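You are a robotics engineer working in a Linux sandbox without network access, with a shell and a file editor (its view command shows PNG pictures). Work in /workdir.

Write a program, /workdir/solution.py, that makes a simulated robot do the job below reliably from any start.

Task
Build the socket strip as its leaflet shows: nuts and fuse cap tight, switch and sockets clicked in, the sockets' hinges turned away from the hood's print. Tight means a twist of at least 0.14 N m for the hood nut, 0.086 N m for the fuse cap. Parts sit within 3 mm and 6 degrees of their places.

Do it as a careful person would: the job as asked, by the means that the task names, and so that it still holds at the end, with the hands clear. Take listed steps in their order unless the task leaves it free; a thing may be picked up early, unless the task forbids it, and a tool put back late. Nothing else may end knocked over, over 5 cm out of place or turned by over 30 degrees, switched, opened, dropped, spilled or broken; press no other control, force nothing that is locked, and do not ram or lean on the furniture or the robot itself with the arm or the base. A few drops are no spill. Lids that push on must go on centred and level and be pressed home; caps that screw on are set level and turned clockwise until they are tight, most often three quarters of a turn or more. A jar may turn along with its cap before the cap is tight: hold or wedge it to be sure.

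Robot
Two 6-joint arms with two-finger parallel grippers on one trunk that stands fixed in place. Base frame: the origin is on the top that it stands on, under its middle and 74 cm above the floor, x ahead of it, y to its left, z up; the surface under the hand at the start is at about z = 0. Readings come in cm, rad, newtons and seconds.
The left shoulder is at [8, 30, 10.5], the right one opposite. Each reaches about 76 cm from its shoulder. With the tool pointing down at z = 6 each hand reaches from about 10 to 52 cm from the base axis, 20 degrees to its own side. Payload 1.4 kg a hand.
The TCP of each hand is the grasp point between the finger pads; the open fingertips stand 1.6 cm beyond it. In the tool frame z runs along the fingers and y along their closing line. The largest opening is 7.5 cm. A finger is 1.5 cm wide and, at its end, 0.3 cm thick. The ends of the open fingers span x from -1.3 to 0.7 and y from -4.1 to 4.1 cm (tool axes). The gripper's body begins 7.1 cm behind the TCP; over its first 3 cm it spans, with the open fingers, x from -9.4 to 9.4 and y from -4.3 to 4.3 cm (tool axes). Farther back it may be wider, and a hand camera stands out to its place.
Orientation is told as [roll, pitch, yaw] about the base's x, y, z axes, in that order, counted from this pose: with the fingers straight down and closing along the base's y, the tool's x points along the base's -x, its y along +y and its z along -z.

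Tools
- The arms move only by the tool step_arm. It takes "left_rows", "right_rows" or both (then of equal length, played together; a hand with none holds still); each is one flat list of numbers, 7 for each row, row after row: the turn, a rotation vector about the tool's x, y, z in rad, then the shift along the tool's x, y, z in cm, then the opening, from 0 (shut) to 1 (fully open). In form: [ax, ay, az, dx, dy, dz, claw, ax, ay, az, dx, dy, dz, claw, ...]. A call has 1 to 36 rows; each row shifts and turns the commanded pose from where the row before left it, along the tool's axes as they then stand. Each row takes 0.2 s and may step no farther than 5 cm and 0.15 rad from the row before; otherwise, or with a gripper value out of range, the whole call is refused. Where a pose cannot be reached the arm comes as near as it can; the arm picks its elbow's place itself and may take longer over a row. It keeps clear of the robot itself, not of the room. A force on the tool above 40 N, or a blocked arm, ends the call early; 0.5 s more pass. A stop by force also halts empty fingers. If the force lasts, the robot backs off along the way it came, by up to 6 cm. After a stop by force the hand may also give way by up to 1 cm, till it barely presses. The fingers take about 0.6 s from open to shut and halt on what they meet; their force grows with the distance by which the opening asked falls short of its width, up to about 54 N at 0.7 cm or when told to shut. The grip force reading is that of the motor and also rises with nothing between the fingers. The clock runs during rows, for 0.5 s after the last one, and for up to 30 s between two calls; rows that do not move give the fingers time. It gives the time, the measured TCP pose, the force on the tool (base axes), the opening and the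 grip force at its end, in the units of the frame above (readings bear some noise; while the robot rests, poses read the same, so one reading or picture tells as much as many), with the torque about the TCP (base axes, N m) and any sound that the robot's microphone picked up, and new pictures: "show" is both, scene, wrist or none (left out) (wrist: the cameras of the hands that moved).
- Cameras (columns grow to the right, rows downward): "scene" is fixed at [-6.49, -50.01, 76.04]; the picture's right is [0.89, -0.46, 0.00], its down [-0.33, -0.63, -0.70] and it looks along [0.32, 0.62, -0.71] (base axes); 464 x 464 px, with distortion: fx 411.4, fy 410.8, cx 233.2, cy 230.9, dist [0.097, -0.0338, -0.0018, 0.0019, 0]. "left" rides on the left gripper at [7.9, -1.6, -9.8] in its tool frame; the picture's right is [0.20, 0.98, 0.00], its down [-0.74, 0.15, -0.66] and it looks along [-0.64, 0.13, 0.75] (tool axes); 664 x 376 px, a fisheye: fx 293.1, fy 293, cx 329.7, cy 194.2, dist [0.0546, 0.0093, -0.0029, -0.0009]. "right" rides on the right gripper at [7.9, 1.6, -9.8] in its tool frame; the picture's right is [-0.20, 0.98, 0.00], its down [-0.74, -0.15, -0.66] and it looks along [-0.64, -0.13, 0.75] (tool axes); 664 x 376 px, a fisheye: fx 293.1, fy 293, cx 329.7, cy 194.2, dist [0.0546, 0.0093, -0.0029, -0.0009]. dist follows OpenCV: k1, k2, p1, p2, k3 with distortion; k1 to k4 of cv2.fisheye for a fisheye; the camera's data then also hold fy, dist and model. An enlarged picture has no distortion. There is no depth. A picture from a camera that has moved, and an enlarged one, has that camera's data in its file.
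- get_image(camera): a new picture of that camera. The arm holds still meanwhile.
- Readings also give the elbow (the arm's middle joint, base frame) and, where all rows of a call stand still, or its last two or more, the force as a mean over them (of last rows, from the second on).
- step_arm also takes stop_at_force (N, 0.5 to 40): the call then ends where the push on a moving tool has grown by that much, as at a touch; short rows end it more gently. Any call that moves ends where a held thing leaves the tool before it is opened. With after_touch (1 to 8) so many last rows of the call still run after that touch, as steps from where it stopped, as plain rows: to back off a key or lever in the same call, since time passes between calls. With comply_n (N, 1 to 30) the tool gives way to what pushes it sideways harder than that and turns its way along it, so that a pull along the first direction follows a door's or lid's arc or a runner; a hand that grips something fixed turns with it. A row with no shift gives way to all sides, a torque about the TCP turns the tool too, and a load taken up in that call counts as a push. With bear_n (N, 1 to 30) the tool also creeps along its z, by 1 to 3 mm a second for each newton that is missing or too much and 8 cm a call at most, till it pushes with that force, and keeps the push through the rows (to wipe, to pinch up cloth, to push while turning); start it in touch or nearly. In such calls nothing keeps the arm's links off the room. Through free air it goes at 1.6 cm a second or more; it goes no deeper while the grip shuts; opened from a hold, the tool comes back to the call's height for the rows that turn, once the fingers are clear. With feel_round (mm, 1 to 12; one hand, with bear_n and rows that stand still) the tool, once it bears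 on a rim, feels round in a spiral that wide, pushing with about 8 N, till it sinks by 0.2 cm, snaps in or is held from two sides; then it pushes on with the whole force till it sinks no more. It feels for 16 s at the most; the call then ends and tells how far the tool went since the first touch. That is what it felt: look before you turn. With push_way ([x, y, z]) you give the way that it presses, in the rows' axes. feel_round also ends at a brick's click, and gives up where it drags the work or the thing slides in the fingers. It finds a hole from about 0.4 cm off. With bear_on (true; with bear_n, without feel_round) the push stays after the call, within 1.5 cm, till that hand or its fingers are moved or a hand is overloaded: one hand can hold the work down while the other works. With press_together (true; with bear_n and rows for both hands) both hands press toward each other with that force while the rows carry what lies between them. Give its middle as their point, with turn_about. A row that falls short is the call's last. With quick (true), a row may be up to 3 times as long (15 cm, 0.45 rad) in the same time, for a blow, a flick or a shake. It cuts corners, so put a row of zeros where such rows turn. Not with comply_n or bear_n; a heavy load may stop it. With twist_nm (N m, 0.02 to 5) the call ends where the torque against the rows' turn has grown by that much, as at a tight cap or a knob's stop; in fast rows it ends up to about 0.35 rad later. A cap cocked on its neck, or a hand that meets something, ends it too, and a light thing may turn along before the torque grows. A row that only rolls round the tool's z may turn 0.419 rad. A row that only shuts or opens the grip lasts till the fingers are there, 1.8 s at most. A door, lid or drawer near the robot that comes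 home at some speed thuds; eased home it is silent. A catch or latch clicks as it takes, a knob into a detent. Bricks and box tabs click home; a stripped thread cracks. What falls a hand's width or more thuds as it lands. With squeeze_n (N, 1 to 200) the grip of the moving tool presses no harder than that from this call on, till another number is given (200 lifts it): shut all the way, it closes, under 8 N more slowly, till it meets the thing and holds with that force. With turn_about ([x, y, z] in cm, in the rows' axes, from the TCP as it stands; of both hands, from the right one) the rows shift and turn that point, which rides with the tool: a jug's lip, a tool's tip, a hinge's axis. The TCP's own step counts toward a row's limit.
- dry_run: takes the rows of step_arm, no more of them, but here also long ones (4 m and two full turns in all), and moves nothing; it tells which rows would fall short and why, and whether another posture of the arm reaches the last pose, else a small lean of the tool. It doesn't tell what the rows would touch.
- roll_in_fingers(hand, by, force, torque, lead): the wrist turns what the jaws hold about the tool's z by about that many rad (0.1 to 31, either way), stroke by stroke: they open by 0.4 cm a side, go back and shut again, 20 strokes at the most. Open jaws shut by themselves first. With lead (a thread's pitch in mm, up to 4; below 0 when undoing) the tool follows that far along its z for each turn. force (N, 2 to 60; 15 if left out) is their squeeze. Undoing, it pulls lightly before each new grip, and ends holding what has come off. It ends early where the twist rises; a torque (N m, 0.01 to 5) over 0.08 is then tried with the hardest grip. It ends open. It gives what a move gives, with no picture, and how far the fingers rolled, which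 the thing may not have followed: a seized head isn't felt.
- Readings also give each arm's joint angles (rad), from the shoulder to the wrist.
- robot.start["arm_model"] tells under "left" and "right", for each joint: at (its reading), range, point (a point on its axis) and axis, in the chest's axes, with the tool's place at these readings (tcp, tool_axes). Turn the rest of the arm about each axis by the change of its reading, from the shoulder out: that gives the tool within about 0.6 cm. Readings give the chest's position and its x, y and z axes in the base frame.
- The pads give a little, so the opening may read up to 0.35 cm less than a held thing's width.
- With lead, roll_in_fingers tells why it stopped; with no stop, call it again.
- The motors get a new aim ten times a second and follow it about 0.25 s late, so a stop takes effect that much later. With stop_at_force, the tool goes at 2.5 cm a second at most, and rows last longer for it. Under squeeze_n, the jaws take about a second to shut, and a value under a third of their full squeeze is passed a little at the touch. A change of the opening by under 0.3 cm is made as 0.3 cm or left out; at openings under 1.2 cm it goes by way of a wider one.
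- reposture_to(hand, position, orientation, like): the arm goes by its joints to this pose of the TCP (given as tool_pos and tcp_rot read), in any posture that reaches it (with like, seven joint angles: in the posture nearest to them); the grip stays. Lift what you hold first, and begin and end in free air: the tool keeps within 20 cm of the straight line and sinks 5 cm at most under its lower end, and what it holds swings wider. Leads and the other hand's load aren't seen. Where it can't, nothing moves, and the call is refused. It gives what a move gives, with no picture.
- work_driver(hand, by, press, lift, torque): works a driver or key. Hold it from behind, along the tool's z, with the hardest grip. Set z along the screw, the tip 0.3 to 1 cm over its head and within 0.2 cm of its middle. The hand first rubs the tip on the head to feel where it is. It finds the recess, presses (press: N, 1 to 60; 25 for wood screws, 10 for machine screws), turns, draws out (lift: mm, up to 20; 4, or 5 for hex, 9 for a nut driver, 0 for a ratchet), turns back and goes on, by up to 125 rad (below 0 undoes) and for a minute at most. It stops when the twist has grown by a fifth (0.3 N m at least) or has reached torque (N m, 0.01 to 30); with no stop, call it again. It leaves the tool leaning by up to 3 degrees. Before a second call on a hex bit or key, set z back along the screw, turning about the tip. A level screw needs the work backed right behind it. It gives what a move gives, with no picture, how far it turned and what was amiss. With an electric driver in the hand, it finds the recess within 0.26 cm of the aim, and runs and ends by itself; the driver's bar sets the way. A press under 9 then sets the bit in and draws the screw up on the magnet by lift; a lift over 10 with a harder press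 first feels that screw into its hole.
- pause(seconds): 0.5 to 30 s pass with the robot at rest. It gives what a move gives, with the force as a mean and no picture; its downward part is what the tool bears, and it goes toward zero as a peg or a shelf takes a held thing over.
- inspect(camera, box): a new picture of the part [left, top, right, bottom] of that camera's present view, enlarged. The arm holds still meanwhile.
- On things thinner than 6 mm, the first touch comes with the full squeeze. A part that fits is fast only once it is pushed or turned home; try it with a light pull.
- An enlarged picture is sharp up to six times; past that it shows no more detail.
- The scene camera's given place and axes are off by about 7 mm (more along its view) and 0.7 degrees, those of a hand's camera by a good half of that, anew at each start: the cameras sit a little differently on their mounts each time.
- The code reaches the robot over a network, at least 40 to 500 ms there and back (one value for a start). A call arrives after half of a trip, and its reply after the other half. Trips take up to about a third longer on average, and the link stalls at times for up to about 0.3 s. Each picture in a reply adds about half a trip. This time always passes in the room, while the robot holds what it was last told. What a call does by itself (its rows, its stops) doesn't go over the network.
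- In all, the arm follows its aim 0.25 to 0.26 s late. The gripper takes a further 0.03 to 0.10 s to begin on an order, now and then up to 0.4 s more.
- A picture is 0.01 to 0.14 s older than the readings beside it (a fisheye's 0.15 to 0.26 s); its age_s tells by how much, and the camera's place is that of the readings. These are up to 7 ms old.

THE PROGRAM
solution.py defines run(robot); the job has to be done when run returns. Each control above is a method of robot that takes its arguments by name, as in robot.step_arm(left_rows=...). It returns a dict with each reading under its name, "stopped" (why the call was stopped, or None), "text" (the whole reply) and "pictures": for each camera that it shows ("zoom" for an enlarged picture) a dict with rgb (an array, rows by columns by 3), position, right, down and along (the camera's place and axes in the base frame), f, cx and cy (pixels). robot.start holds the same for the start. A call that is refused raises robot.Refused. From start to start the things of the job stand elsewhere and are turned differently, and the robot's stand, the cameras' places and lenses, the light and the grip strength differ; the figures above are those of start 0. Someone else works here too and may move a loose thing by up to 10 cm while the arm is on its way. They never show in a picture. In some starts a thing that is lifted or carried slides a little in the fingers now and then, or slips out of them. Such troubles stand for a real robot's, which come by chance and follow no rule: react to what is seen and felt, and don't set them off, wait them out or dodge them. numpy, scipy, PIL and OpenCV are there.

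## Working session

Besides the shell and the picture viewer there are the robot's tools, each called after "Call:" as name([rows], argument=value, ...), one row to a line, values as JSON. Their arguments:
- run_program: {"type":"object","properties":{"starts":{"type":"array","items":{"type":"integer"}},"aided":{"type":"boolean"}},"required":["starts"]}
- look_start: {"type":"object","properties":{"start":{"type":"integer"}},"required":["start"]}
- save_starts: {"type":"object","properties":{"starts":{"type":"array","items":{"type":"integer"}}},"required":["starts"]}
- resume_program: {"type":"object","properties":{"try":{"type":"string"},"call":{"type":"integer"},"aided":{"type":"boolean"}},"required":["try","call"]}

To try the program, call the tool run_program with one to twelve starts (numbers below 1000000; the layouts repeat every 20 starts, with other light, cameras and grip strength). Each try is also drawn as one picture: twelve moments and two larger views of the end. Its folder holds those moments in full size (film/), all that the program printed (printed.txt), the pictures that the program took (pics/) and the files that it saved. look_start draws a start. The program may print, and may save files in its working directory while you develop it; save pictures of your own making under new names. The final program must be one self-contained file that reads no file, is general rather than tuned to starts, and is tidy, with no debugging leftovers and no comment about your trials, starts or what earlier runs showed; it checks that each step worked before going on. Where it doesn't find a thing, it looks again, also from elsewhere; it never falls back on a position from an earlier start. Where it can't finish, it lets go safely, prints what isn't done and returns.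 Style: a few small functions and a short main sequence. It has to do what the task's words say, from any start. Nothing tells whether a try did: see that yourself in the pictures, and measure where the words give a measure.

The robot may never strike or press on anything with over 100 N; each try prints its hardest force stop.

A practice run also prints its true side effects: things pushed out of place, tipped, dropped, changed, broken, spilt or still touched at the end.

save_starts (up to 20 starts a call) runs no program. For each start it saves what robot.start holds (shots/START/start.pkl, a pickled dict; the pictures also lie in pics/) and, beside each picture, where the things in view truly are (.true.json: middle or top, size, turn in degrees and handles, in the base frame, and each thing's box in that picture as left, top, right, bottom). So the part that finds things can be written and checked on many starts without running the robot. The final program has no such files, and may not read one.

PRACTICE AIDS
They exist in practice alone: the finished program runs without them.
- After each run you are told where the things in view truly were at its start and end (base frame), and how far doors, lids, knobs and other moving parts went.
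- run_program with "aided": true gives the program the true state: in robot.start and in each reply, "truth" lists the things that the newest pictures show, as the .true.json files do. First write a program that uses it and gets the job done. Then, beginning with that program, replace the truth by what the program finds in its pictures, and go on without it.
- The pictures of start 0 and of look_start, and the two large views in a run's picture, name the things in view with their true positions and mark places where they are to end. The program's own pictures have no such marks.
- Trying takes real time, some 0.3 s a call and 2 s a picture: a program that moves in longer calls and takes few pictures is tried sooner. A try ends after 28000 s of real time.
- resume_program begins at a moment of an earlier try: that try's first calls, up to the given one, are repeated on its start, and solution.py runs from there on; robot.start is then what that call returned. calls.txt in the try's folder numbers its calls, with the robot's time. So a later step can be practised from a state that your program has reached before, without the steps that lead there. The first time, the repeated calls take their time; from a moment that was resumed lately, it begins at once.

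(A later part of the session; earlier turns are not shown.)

```bash
cd /workdir && ls -la . src dev runs && wc -l src/* dev/*.py
```

```text
.:
total 44
drwxr-xr-x  8 agent agent 4096 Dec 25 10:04 .
drwxr-xr-x 22 root  root  4096 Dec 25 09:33 ..
drwxr-xr-x  4 agent agent 4096 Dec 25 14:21 dev
drwxr-xr-x  2 agent agent 4096 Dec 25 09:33 pics
drwxr-xr-x 80 agent agent 4096 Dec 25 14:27 runs
drwxr-xr-x 22 agent agent 4096 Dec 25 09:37 shots
-rw-r--r--  1 agent agent  449 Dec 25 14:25 solution.py
drwxr-xr-x  2 agent agent 4096 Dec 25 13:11 src
drwxr-xr-x  3 agent agent 4096 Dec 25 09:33 start0

dev:
total 92
drwxr-xr-x 4 agent agent 4096 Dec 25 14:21 .
drwxr-xr-x 8 agent agent 4096 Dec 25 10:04 ..
drwxr-xr-x 2 agent agent 4096 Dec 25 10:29 __pycache__
-rw-r--r-- 1 agent agent 1874 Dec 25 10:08 armfit.py
-rw-r--r-- 1 agent agent 4246 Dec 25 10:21 env.py
-rw-r--r-- 1 agent agent 5560 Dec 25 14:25 exp.py
-rw-r--r-- 1 agent agent 2778 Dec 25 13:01 exp_cage.py
-rw-r--r-- 1 agent agent  468 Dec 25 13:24 fake.py
-rw-r--r-- 1 agent agent 6960 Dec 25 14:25 harness.py
-rw-r--r-- 1 agent agent 5033 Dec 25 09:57 lib0.py
-rw-r--r-- 1 agent agent 5784 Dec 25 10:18 models.py
-rw-r--r-- 1 agent agent  741 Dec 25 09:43 mont.py
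drwxr-xr-x 4 agent agent 4096 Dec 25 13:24 old
-rw-r--r-- 1 agent agent 1101 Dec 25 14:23 plan_all.py
-rw-r--r-- 1 agent agent 1625 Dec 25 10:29 prod.py
-rw-r--r-- 1 agent agent 1130 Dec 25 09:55 rect.py
-rw-r--r-- 1 agent agent  495 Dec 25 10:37 replay.py
-rw-r--r-- 1 agent agent 2435 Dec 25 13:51 survey.py

runs:
total 320
drwxr-xr-x 80 agent agent 4096 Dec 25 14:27 .
drwxr-xr-x  8 agent agent 4096 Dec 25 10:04 ..
drwxr-xr-x  3 agent agent 4096 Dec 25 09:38 002_start1
drwxr-xr-x  4 agent agent 4096 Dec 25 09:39 003_start1
drwxr-xr-x  4 agent agent 4096 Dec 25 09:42 004_start1
drwxr-xr-x  4 agent agent 4096 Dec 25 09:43 005_start2
drwxr-xr-x  4 agent agent 4096 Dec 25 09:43 005_start9
drwxr-xr-x  4 agent agent 4096 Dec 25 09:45 006_start1
drwxr-xr-x  4 agent agent 4096 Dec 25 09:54 007_start1
drwxr-xr-x  4 agent agent 4096 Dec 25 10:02 008_start1
drwxr-xr-x  4 agent agent 4096 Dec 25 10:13 009_start1
drwxr-xr-x  4 agent agent 4096 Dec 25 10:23 010_start12
drwxr-xr-x  4 agent agent 4096 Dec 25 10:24 010_start13
drwxr-xr-x  4 agent agent 4096 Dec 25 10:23 010_start8
drwxr-xr-x  4 agent agent 4096 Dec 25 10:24 010_start9
drwxr-xr-x  4 agent agent 4096 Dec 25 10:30 011_start3
drwxr-xr-x  4 agent agent 4096 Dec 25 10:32 012_start3
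drwxr-xr-x  4 agent agent 4096 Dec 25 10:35 013_start0
drwxr-xr-x  4 agent agent 4096 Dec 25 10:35 013_start12
drwxr-xr-x  4 agent agent 4096 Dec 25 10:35 013_start17
drwxr-xr-x  4 agent agent 4096 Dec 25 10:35 013_start19
drwxr-xr-x  4 agent agent 4096 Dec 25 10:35 013_start2
drwxr-xr-x  4 agent agent 4096 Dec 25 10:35 013_start5
drwxr-xr-x  4 agent agent 4096 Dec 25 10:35 013_start7
drwxr-xr-x  4 agent agent 4096 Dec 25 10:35 013_start9
drwxr-xr-x  4 agent agent 4096 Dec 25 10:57 014_start0
drwxr-xr-x  4 agent agent 4096 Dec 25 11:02 014_start6
drwxr-xr-x  4 agent agent 4096 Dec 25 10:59 014_start8
drwxr-xr-x  4 agent agent 4096 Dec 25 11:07 015_start19
drwxr-xr-x  4 agent agent 4096 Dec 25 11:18 016_start0
drwxr-xr-x  4 agent agent 4096 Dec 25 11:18 016_start6
drwxr-xr-x  4 agent agent 4096 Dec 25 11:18 016_start8
drwxr-xr-x  4 agent agent 4096 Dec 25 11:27 017_start6
drwxr-xr-x  4 agent agent 4096 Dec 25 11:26 017_start8
drwxr-xr-x  4 agent agent 4096 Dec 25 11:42 018_start0
drwxr-xr-x  4 agent agent 4096 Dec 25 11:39 018_start6
drwxr-xr-x  4 agent agent 4096 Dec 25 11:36 018_start8
drwxr-xr-x  4 agent agent 4096 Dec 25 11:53 019_start1
drwxr-xr-x  4 agent agent 4096 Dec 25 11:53 019_start6
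drwxr-xr-x  4 agent agent 4096 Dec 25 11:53 019_start8
drwxr-xr-x  4 agent agent 4096 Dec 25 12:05 020_start4
drwxr-xr-x  4 agent agent 4096 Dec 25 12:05 020_start6
drwxr-xr-x  4 agent agent 4096 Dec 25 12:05 020_start8
drwxr-xr-x  4 agent agent 4096 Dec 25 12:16 021_start4
drwxr-xr-x  4 agent agent 4096 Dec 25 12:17 021_start6
drwxr-xr-x  4 agent agent 4096 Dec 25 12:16 021_start8
drwxr-xr-x  4 agent agent 4096 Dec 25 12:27 022_start4
drwxr-xr-x  4 agent agent 4096 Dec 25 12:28 022_start6
drwxr-xr-x  4 agent agent 4096 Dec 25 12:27 022_start8
drwxr-xr-x  4 agent agent 4096 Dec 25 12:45 023_start4
drwxr-xr-x  4 agent agent 4096 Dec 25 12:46 023_start6
drwxr-xr-x  4 agent agent 4096 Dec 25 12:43 023_start8
drwxr-xr-x  4 agent agent 4096 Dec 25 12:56 024_start4
drwxr-xr-x  4 agent agent 4096 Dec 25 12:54 024_start6
drwxr-xr-x  4 agent agent 4096 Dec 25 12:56 024_start8
drwxr-xr-x  4 agent agent 4096 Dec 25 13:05 025_start1
drwxr-xr-x  4 agent agent 4096 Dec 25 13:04 025_start3
drwxr-xr-x  4 agent agent 4096 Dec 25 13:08 025_start4
drwxr-xr-x  4 agent agent 4096 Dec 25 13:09 025_start6
drwxr-xr-x  4 agent agent 4096 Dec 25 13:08 025_start8
drwxr-xr-x  4 agent agent 4096 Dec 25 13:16 026_start1
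drwxr-xr-x  4 agent agent 4096 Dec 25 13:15 026_start3
drwxr-xr-x  4 agent agent 4096 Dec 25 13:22 026_start4
drwxr-xr-x  4 agent agent 4096 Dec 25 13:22 026_start6
drwxr-xr-x  4 agent agent 4096 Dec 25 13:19 026_start8
drwxr-xr-x  4 agent agent 4096 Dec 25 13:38 027_start1
drwxr-xr-x  4 agent agent 4096 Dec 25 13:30 027_start3
drwxr-xr-x  4 agent agent 4096 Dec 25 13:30 027_start4
drwxr-xr-x  4 agent agent 4096 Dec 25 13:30 027_start6
drwxr-xr-x  4 agent agent 4096 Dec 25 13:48 028_start1
drwxr-xr-x  4 agent agent 4096 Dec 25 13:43 028_start4
drwxr-xr-x  4 agent agent 4096 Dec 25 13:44 028_start6
drwxr-xr-x  4 agent agent 4096 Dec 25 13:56 029_start10
drwxr-xr-x  4 agent agent 4096 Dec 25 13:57 029_start14
drwxr-xr-x  4 agent agent 4096 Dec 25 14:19 029_start15
drwxr-xr-x  4 agent agent 4096 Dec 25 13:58 029_start3
drwxr-xr-x  4 agent agent 4096 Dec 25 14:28 030_start10
drwxr-xr-x  4 agent agent 4096 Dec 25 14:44 030_start14
drwxr-xr-x  4 agent agent 4096 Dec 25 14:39 030_start15
drwxr-xr-x  4 agent agent 4096 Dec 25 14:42 030_start3

src:
total 96
drwxr-xr-x 2 agent agent 4096 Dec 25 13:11 .
drwxr-xr-x 8 agent agent 4096 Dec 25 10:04 ..
-rw-r--r-- 1 agent agent 1187 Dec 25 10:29 a_geometry.py
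-rw-r--r-- 1 agent agent 4795 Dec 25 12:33 b_solids.py
-rw-r--r-- 1 agent agent 7052 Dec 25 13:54 c_shapes.py
-rw-r--r-- 1 agent agent 8616 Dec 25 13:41 d_vision.py
-rw-r--r-- 1 agent agent 8946 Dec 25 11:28 e_arm.py
-rw-r--r-- 1 agent agent 4720 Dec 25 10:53 f_parts.py
-rw-r--r-- 1 agent agent 3425 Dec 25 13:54 g_scene.py
-rw-r--r-- 1 agent agent 4645 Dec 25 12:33 h_motion.py
-rw-r--r-- 1 agent agent 6056 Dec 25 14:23 i_plan.py
-rw-r--r-- 1 agent agent 2607 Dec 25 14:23 j_work.py
-rw-r--r-- 1 agent agent 8682 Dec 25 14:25 k_fit.py
    47 src/a_geometry.py
    99 src/b_solids.py
   135 src/c_shapes.py
   164 src/d_vision.py
   179 src/e_arm.py
    98 src/f_parts.py
    77 src/g_scene.py
   109 src/h_motion.py
   117 src/i_plan.py
    69 src/j_work.py
   180 src/k_fit.py
    34 dev/armfit.py
    62 dev/env.py
    85 dev/exp.py
    44 dev/exp_cage.py
    11 dev/fake.py
   107 dev/harness.py
    95 dev/lib0.py
    81 dev/models.py
    14 dev/mont.py
    20 dev/plan_all.py
    30 dev/prod.py
    19 dev/rect.py
    10 dev/replay.py
    38 dev/survey.py
  1924 total
```

```bash
cd /workdir && cat src/a_geometry.py src/b_solids.py src/c_shapes.py
```

```text
import functools
import itertools
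from collections import namedtuple

import cv2
import numpy as np
from scipy.spatial import ConvexHull
from scipy.spatial.transform import Rotation

# ---------------------------------------------------------------- geometry

inv = np.linalg.inv
norm = np.linalg.norm


def pose(position=(0, 0, 0), turn=(0, 0, 0)):
    """A 4 x 4 pose from a position and a rotation vector or matrix."""
    out, turn = np.eye(4), np.asarray(turn, float)
    out[:3, :3] = turn if turn.ndim == 2 else cv2.Rodrigues(turn)[0]
    out[:3, 3] = position
    return out


def shift(x=0.0, y=0.0, z=0.0):
    return pose((x, y, z))


def spin(x=0.0, y=0.0, z=0.0):
    """A turn whose rotation vector is given in degrees."""
    return pose(turn=np.radians([x, y, z]))


def twist(frame):
    """Position and rotation vector of a pose, as six numbers."""
    return np.r_[frame[:3, 3], Rotation.from_matrix(frame[:3, :3]).as_rotvec()]


def apply(frame, points):
    return np.asarray(points, float) @ frame[:3, :3].T + frame[:3, 3]


def heading(frame):
    return np.degrees(np.arctan2(frame[1, 0], frame[0, 0]))


def wrap(degrees):
    return (degrees + 180) % 360 - 180
# ---------------------------------------------------------------- solid models

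Solid = namedtuple("Solid", "points colour hole", defaults=[False])


def box(xs, ys, zs, colour):
    return Solid(np.array(list(itertools.product(xs, ys, zs)), float), colour)


def lathe(profile, colour, at=(0, 0), sides=28):
    """The solid that (radius, height) pairs sweep round an upright axis."""
    angles = np.arange(sides) * 2 * np.pi / sides
    return Solid(np.array([(at[0] + r * np.cos(a), at[1] + r * np.sin(a), z)
                           for r, z in profile for a in angles]), colour)


def disc(radius, zs, colour, at=(0, 0), sides=28):
    return lathe([(radius, z) for z in zs], colour, at, sides)


def moved(frame, solid):
    return solid._replace(points=apply(frame, solid.points))


def hole(solid):
    return solid._replace(hole=True)


def both(value):
    return -value, value


class Shape:
    """Convex solids with their edges and a ray caster. A hole is cut out of the solids before it."""

    def __init__(self, solids):
        self.solids = solids
        self.points = np.vstack([solid.points for solid in solids])
        planes, owner, edges, first = [], [], [], 0
        for index, solid in enumerate(solids):
            hull = ConvexHull(solid.points)
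            faces = hull.equations
            same = (faces[:, :3] @ faces[:, :3].T > 1 - 1e-7).argmax(1)
            kept, face = np.unique(same, return_inverse=True)
            for i, neighbours in enumerate(hull.neighbors):
                for corner, j in enumerate(neighbours):
                    if face[i] < face[j]:
                        ends = first + np.delete(hull.simplices[i], corner)
                        edges.append([*ends, len(planes) + face[i], len(planes) + face[j]])
            planes += list(faces[kept])
            owner += [index] * len(kept)
            first += len(solid.points)
        self.planes, self.owner, self.edges = np.array(planes), np.array(owner), np.array(edges)
        self.starts = np.searchsorted(self.owner, np.arange(len(solids)))
        self.holes = np.array([solid.hole for solid in solids])
        self.colours = np.array([solid.colour for solid in solids], float)

    def cast(self, frame, eye, rays):
        """Depth and shaded colour that each ray from the eye meets, the shape being at frame."""
        eye, rays = apply(inv(frame), eye), (rays @ frame[:3, :3]).astype(np.float32)
        rate = rays @ self.planes[:, :3].T.astype(np.float32)
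        rate[rate == 0] = 1e-9
        depth = -(self.planes @ np.r_[eye, 1]).astype(np.float32) / rate
        enter = np.maximum.reduceat(np.where(rate < 0, depth, 0), self.starts, axis=1)
        leave = np.minimum.reduceat(np.where(rate > 0, depth, 1e6), self.starts, axis=1)
        met, wall = enter.copy(), np.tile(np.arange(len(self.solids)), (len(rays), 1))
        for h in np.flatnonzero(self.holes):
            inside = (met[:, :h] > enter[:, [h]] - 1e-3) & (met[:, :h] < leave[:, [h]])
            met[:, :h], wall[:, :h] = np.where(inside, leave[:, [h]], met[:, :h]), np.where(inside, h, wall[:, :h])
        met[(met > leave - 1e-3) | self.holes] = 1e6
        rows, nearest = np.arange(len(rays)), met.argmin(1)
        met, wall = met[rows, nearest], wall[rows, nearest]
        face = np.where(self.owner == wall[:, None], np.abs(depth - met[:, None]), 1e9).argmin(1)
        upward = np.clip(self.planes[face, :3] @ frame[2, :3], 0, 1)
        return met, self.colours[wall] * (0.62 + 0.38 * upward[:, None])

    def drawn_edges(self, eye):
        """Point numbers of the edges that are creases or outlines for an eye in the shape's frame."""
        one, other = self.planes[self.edges[:, 2]], self.planes[self.edges[:, 3]]
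        sees_one, sees_other = one @ np.r_[eye, 1] > 0, other @ np.r_[eye, 1] > 0
        crease = (one[:, :3] * other[:, :3]).sum(1) < 0.8
        return self.edges[(sees_one != sees_other) | (crease & sees_one), :2]

    def distance(self, points):
        """About how far each point, in the shape's frame, is outside it."""
        heights = np.maximum.reduceat(points @ self.planes[:, :3].T + self.planes[:, 3], self.starts, axis=1)
        return heights[:, ~self.holes].min(1)

    def wire(self):
        """Points along the edges."""
        ends = self.points[self.edges[:, :2]]
        points = [ends[:, 0] + share * (ends[:, 1] - ends[:, 0]) for share in np.linspace(0, 1, 7)]
        return np.unique(np.vstack(points).round(2), axis=0)

    def gap(self, points, most):
        """The least distance of any of the points, if it is under the most."""
        near = ((points > self.points.min(0) - most) & (points < self.points.max(0) + most)).all(1)
        return self.distance(points[near]).min(initial=most)
# ---------------------------------------------------------------- the shapes of the kit (cm)
# The strip's x runs from the gland's end to the sockets' end; the hood's print is on its -y side.

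MAT, GREY, FLOOR = (122, 138, 120), (116, 116, 118), (94, 94, 96)
BLACK, WHITE, STEEL, DARK = (42, 42, 42), (215, 210, 200), (290, 290, 285), (52, 51, 48)
BROWN, GREEN, BLUE, NAVY = (120, 65, 40), (40, 135, 55), (40, 70, 165), (42, 52, 145)
BRASS, ORANGE, RED, YELLOW = (190, 145, 50), (230, 100, 35), (205, 42, 35), (220, 172, 30)
WOOD, GLASS, NICKEL, SHADE = (180, 130, 80), (235, 222, 205), (190, 186, 180), (10, 10, 10)

STUDS, TUBE, SWITCH_X, SOCKET_XS = (-13.0, 14.0), -9.4, -6.2, (-1.4, 4.2, 9.8)
LANES = {"brown": (-2, BROWN), "green": (0, GREEN), "blue": (2, BLUE)}


def base_shape():
    solids = [box((-16.1, 16.05), both(3.25), (0.05, 0.3), FLOOR), box((15.85, 16.15), both(3.35), (0, 0.9), GREY),
              disc(0.7, (0.3, 5.03), BLACK, (TUBE, 0)), disc(0.36, (5.02, 5.032), SHADE, (TUBE, 0), 20)]
    for side in (-1, 1):
        solids += [box(xs, np.multiply(side, ys), zs, GREY) for xs, ys, zs in [
            (both(16.15), (3.05, 3.35), (0, 0.9)), ((-16.15, -15.85), (1.4, 3.35), (0, 0.9)),
            ((-15.38, -14.62), (1.35, 1.55), (0.3, 2.1)), ((-15.38, -15.19), (1, 1.55), (0.3, 2.1)),
            ((-14.81, -14.62), (1, 1.55), (0.3, 2.1)), ((-7.32, -5.08), (1.95, 2.12), (0.3, 0.8))]]
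        solids.append(box((SWITCH_X + 0.95 * side, SWITCH_X + 1.12 * side), both(2.12), (0.3, 0.8), GREY))
    for x in STUDS:
        solids += [disc(0.6, (0.3, 3.78), GREY, (x, 0), 20),
                   lathe([(0.25, 3.78), (0.25, 5.65), (0.12, 5.8)], STEEL, (x, 0), 14)]
    for y, colour in LANES.values():
        solids.append(box((-1, 9.4), (y - 0.3, y + 0.3), (0.29, 0.303), colour))
        for end, wall, mouth in ((-3.81, -3.64, -2.4), (12.21, 12.04, 10.8)):
            solids.append(box((end, wall), (y - 0.52, y + 0.52), (0.3, 0.88), GREY))
            solids += [box((end, mouth), (y + 0.35 * side, y + 0.52 * side), (0.3, 0.88), GREY) for side in (-1, 1)]
    return Shape(solids)


def hood_shape():
    plate = (3.6, 3.8)
    holes = [disc(0.315, plate, NICKEL, (x, 0), 16) for x in STUDS]
    holes += [disc(1.84, plate, NICKEL, (x, 0), 40) for x in SOCKET_XS]
    holes += [disc(0.75, plate, NICKEL, (TUBE, 0), 24), box((-15.8, -15.5), both(0.99), (0, 2.2), NICKEL),
              box((SWITCH_X - 1.04, SWITCH_X + 1.04), both(1.435), plate, NICKEL)]
    return Shape([box(both(15.5), both(2.7), (0.1, 3.602), (60, 62, 58)),
                  box(both(15.8), both(3), (0, 3.8), WHITE), *map(hole, holes)])


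def bar_shape(colour):
    clips = [box((x - 0.38, x + 0.38), both(0.18), (1.1, 1.38), BRASS) for x in (-5.6, 0, 5.6)]
    return Shape([box(both(7.8), both(0.295), (0, 1.1), colour), box(both(7.4), both(0.05), (1.1, 1.25), BRASS), *clips])


def block_shape():
    screws = [lathe([(0.257, 1.47), (0.18, 1.49)], WHITE, (x, y), 12) for x in both(0.4) for y in (-1.21, 0, 1.21)]
    return Shape([box(both(0.893), both(1.895), (0, 1.47), ORANGE), *screws])


def gland_shape():
    turned = [disc(0.89, (0.13, 0.85), BLACK), moved(spin(z=30), disc(1.385, (0.85, 1.75), BLACK, sides=6)),
              lathe([(1.134, 1.75), (1.02, 2.37), (0.63, 2.75)], BLACK)]
    return Shape([box(both(0.13), both(1.29), (0, 2.4), BLACK),
                  *(moved(shift(z=1.2) @ spin(y=-90), solid) for solid in turned)])


def nut_shape():
    return Shape([lathe([(0.99, 0), (1.07, 0.17), (1.07, 1), (0.99, 1.15)], BLACK),
                  disc(0.28, (1.14, 1.152), SHADE, sides=16)])


def cap_shape():
    return Shape([lathe([(0.9, 0), (0.97, 0.1), (0.97, 1.5), (0.9, 1.6)], YELLOW)])


def fuse_shape():
    return Shape([disc(0.29, (0.65, 2.55), GLASS, sides=16),
                  disc(0.3, (2.55, 3.2), NICKEL, sides=16), disc(0.3, (0, 0.65), NICKEL, sides=16)])


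def holder_shape():
    return Shape([box(both(1.78), both(1.78), (0, 1.38), WOOD)])


def switch_shape():
    rocker = [Solid(np.array([(x, y, z) for x in both(0.895) for y, z in ((0, 2), (end, 2), (0, 2.42), (end, top))]), RED)
              for end, top in ((-1.2, 2.43), (1.2, 2.66))]
    return Shape([box(both(0.975), both(1.39), (0, 1.78), BLACK), box(both(1.25), both(1.65), (1.78, 2), BLACK), *rocker])


def socket_shape():
    """The lid's hinge is on the +y side."""
    corners = [disc(0.49, (2.2, 2.52), NAVY, (x, y), 12).points for x in both(2.01) for y in both(2.01)]
    return Shape([Solid(np.vstack(corners), NAVY), disc(1.79, (0.9, 2.2), BLACK),
                  lathe([(2.175, 2.52), (2.175, 3.47), (1.85, 3.6)], NAVY, sides=36),
                  box(both(0.79), (2.03, 2.63), (3.14, 3.5), NAVY), box(both(0.81), (-2.68, -1.9), (3.15, 3.3), NAVY),
                  *(box((0.89 * side, 1.11 * side), (2, 2.62), (2.52, 3.44), NAVY) for side in (-1, 1)),
                  *(hole(disc(0.2, (2.2, 2.52), NAVY, (x, y), 10)) for x in both(1.9) for y in both(1.9))])


def board(x, ys, z):
    """A leaflet that leans back by 30 degrees from its lower edge."""
    return Solid(np.array([(x + dx, y, z + dz) for y in ys for dx, dz in ((0, 0), (17.3, 0), (17.3, 30))]), WHITE)


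def leaflet_shape():
    """The leaflet on its wooden foot; the middle of the foot's front is the origin of the workplace."""
    return Shape([box((0, 20), both(21.6), (0, 2.8), WOOD), board(0.5, both(21), 2.8)])


def neighbour_shapes():
    """What stands beside the workplace: a leaflet and the scrap tray on the left, another kit on the right."""
    return [Shape([solid]) for solid in (board(-11.3, (36.8, 80), 0), box((-38.5, -24.5), (36, 49.5), (0, 4), YELLOW),
                                         box((-35, -7), (-60, -35), (0, 2.5), GREY), box((0, 20), (-80, -44), (0, 9), WOOD))]


def mount_shapes():
    """The robot's pole and the plates under its arms."""
    return [Shape([disc(4.9, (0, 8), DARK, sides=12), disc(2.5, (8, 50), DARK, sides=8)]),
            *(Shape([box((2.4, 9.4), (y - 10, y + 10), (0, 0.4), DARK)]) for y in both(30))]


FINGERTIP = 1.6
FINGER = [(FINGERTIP, 0.5, -0.45, 0, 0.33), (-0.825, 0.44, -2.68, 0.055, 0.76), (-5, 0.65, -6.65, 0.39, 2.24)]


@functools.lru_cache(None)
def finger_shape(width):
    """Both fingers in the tool's frame; FINGER lists cuts as z, front x, back x, inner y and outer y."""
    return Shape([Solid(np.array([(x, side * (width / 2 + y), z) for z, front, back, inner, outer in cuts
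                                  for x, y in ((front, inner), (front, outer), (back, inner), (back, inner + 0.25))]), DARK)
                  for side in (-1, 1) for cuts in (FINGER[:2], FINGER[1:])])


@functools.lru_cache(None)
def hand_shape(width):
    """The fingers with the gripper's body and camera."""
    fingers = finger_shape(width).solids
    roots = [solid.points[solid.points[:, 2] < -4] for solid in fingers]
    neck = Solid(np.vstack([*roots, box((-9.4, 1), both(4.3), [-7.1], DARK).points]), DARK)
    return Shape([*fingers, neck, box((-9.4, 10.5), both(4.3), (-12, -7.1), DARK)])
```

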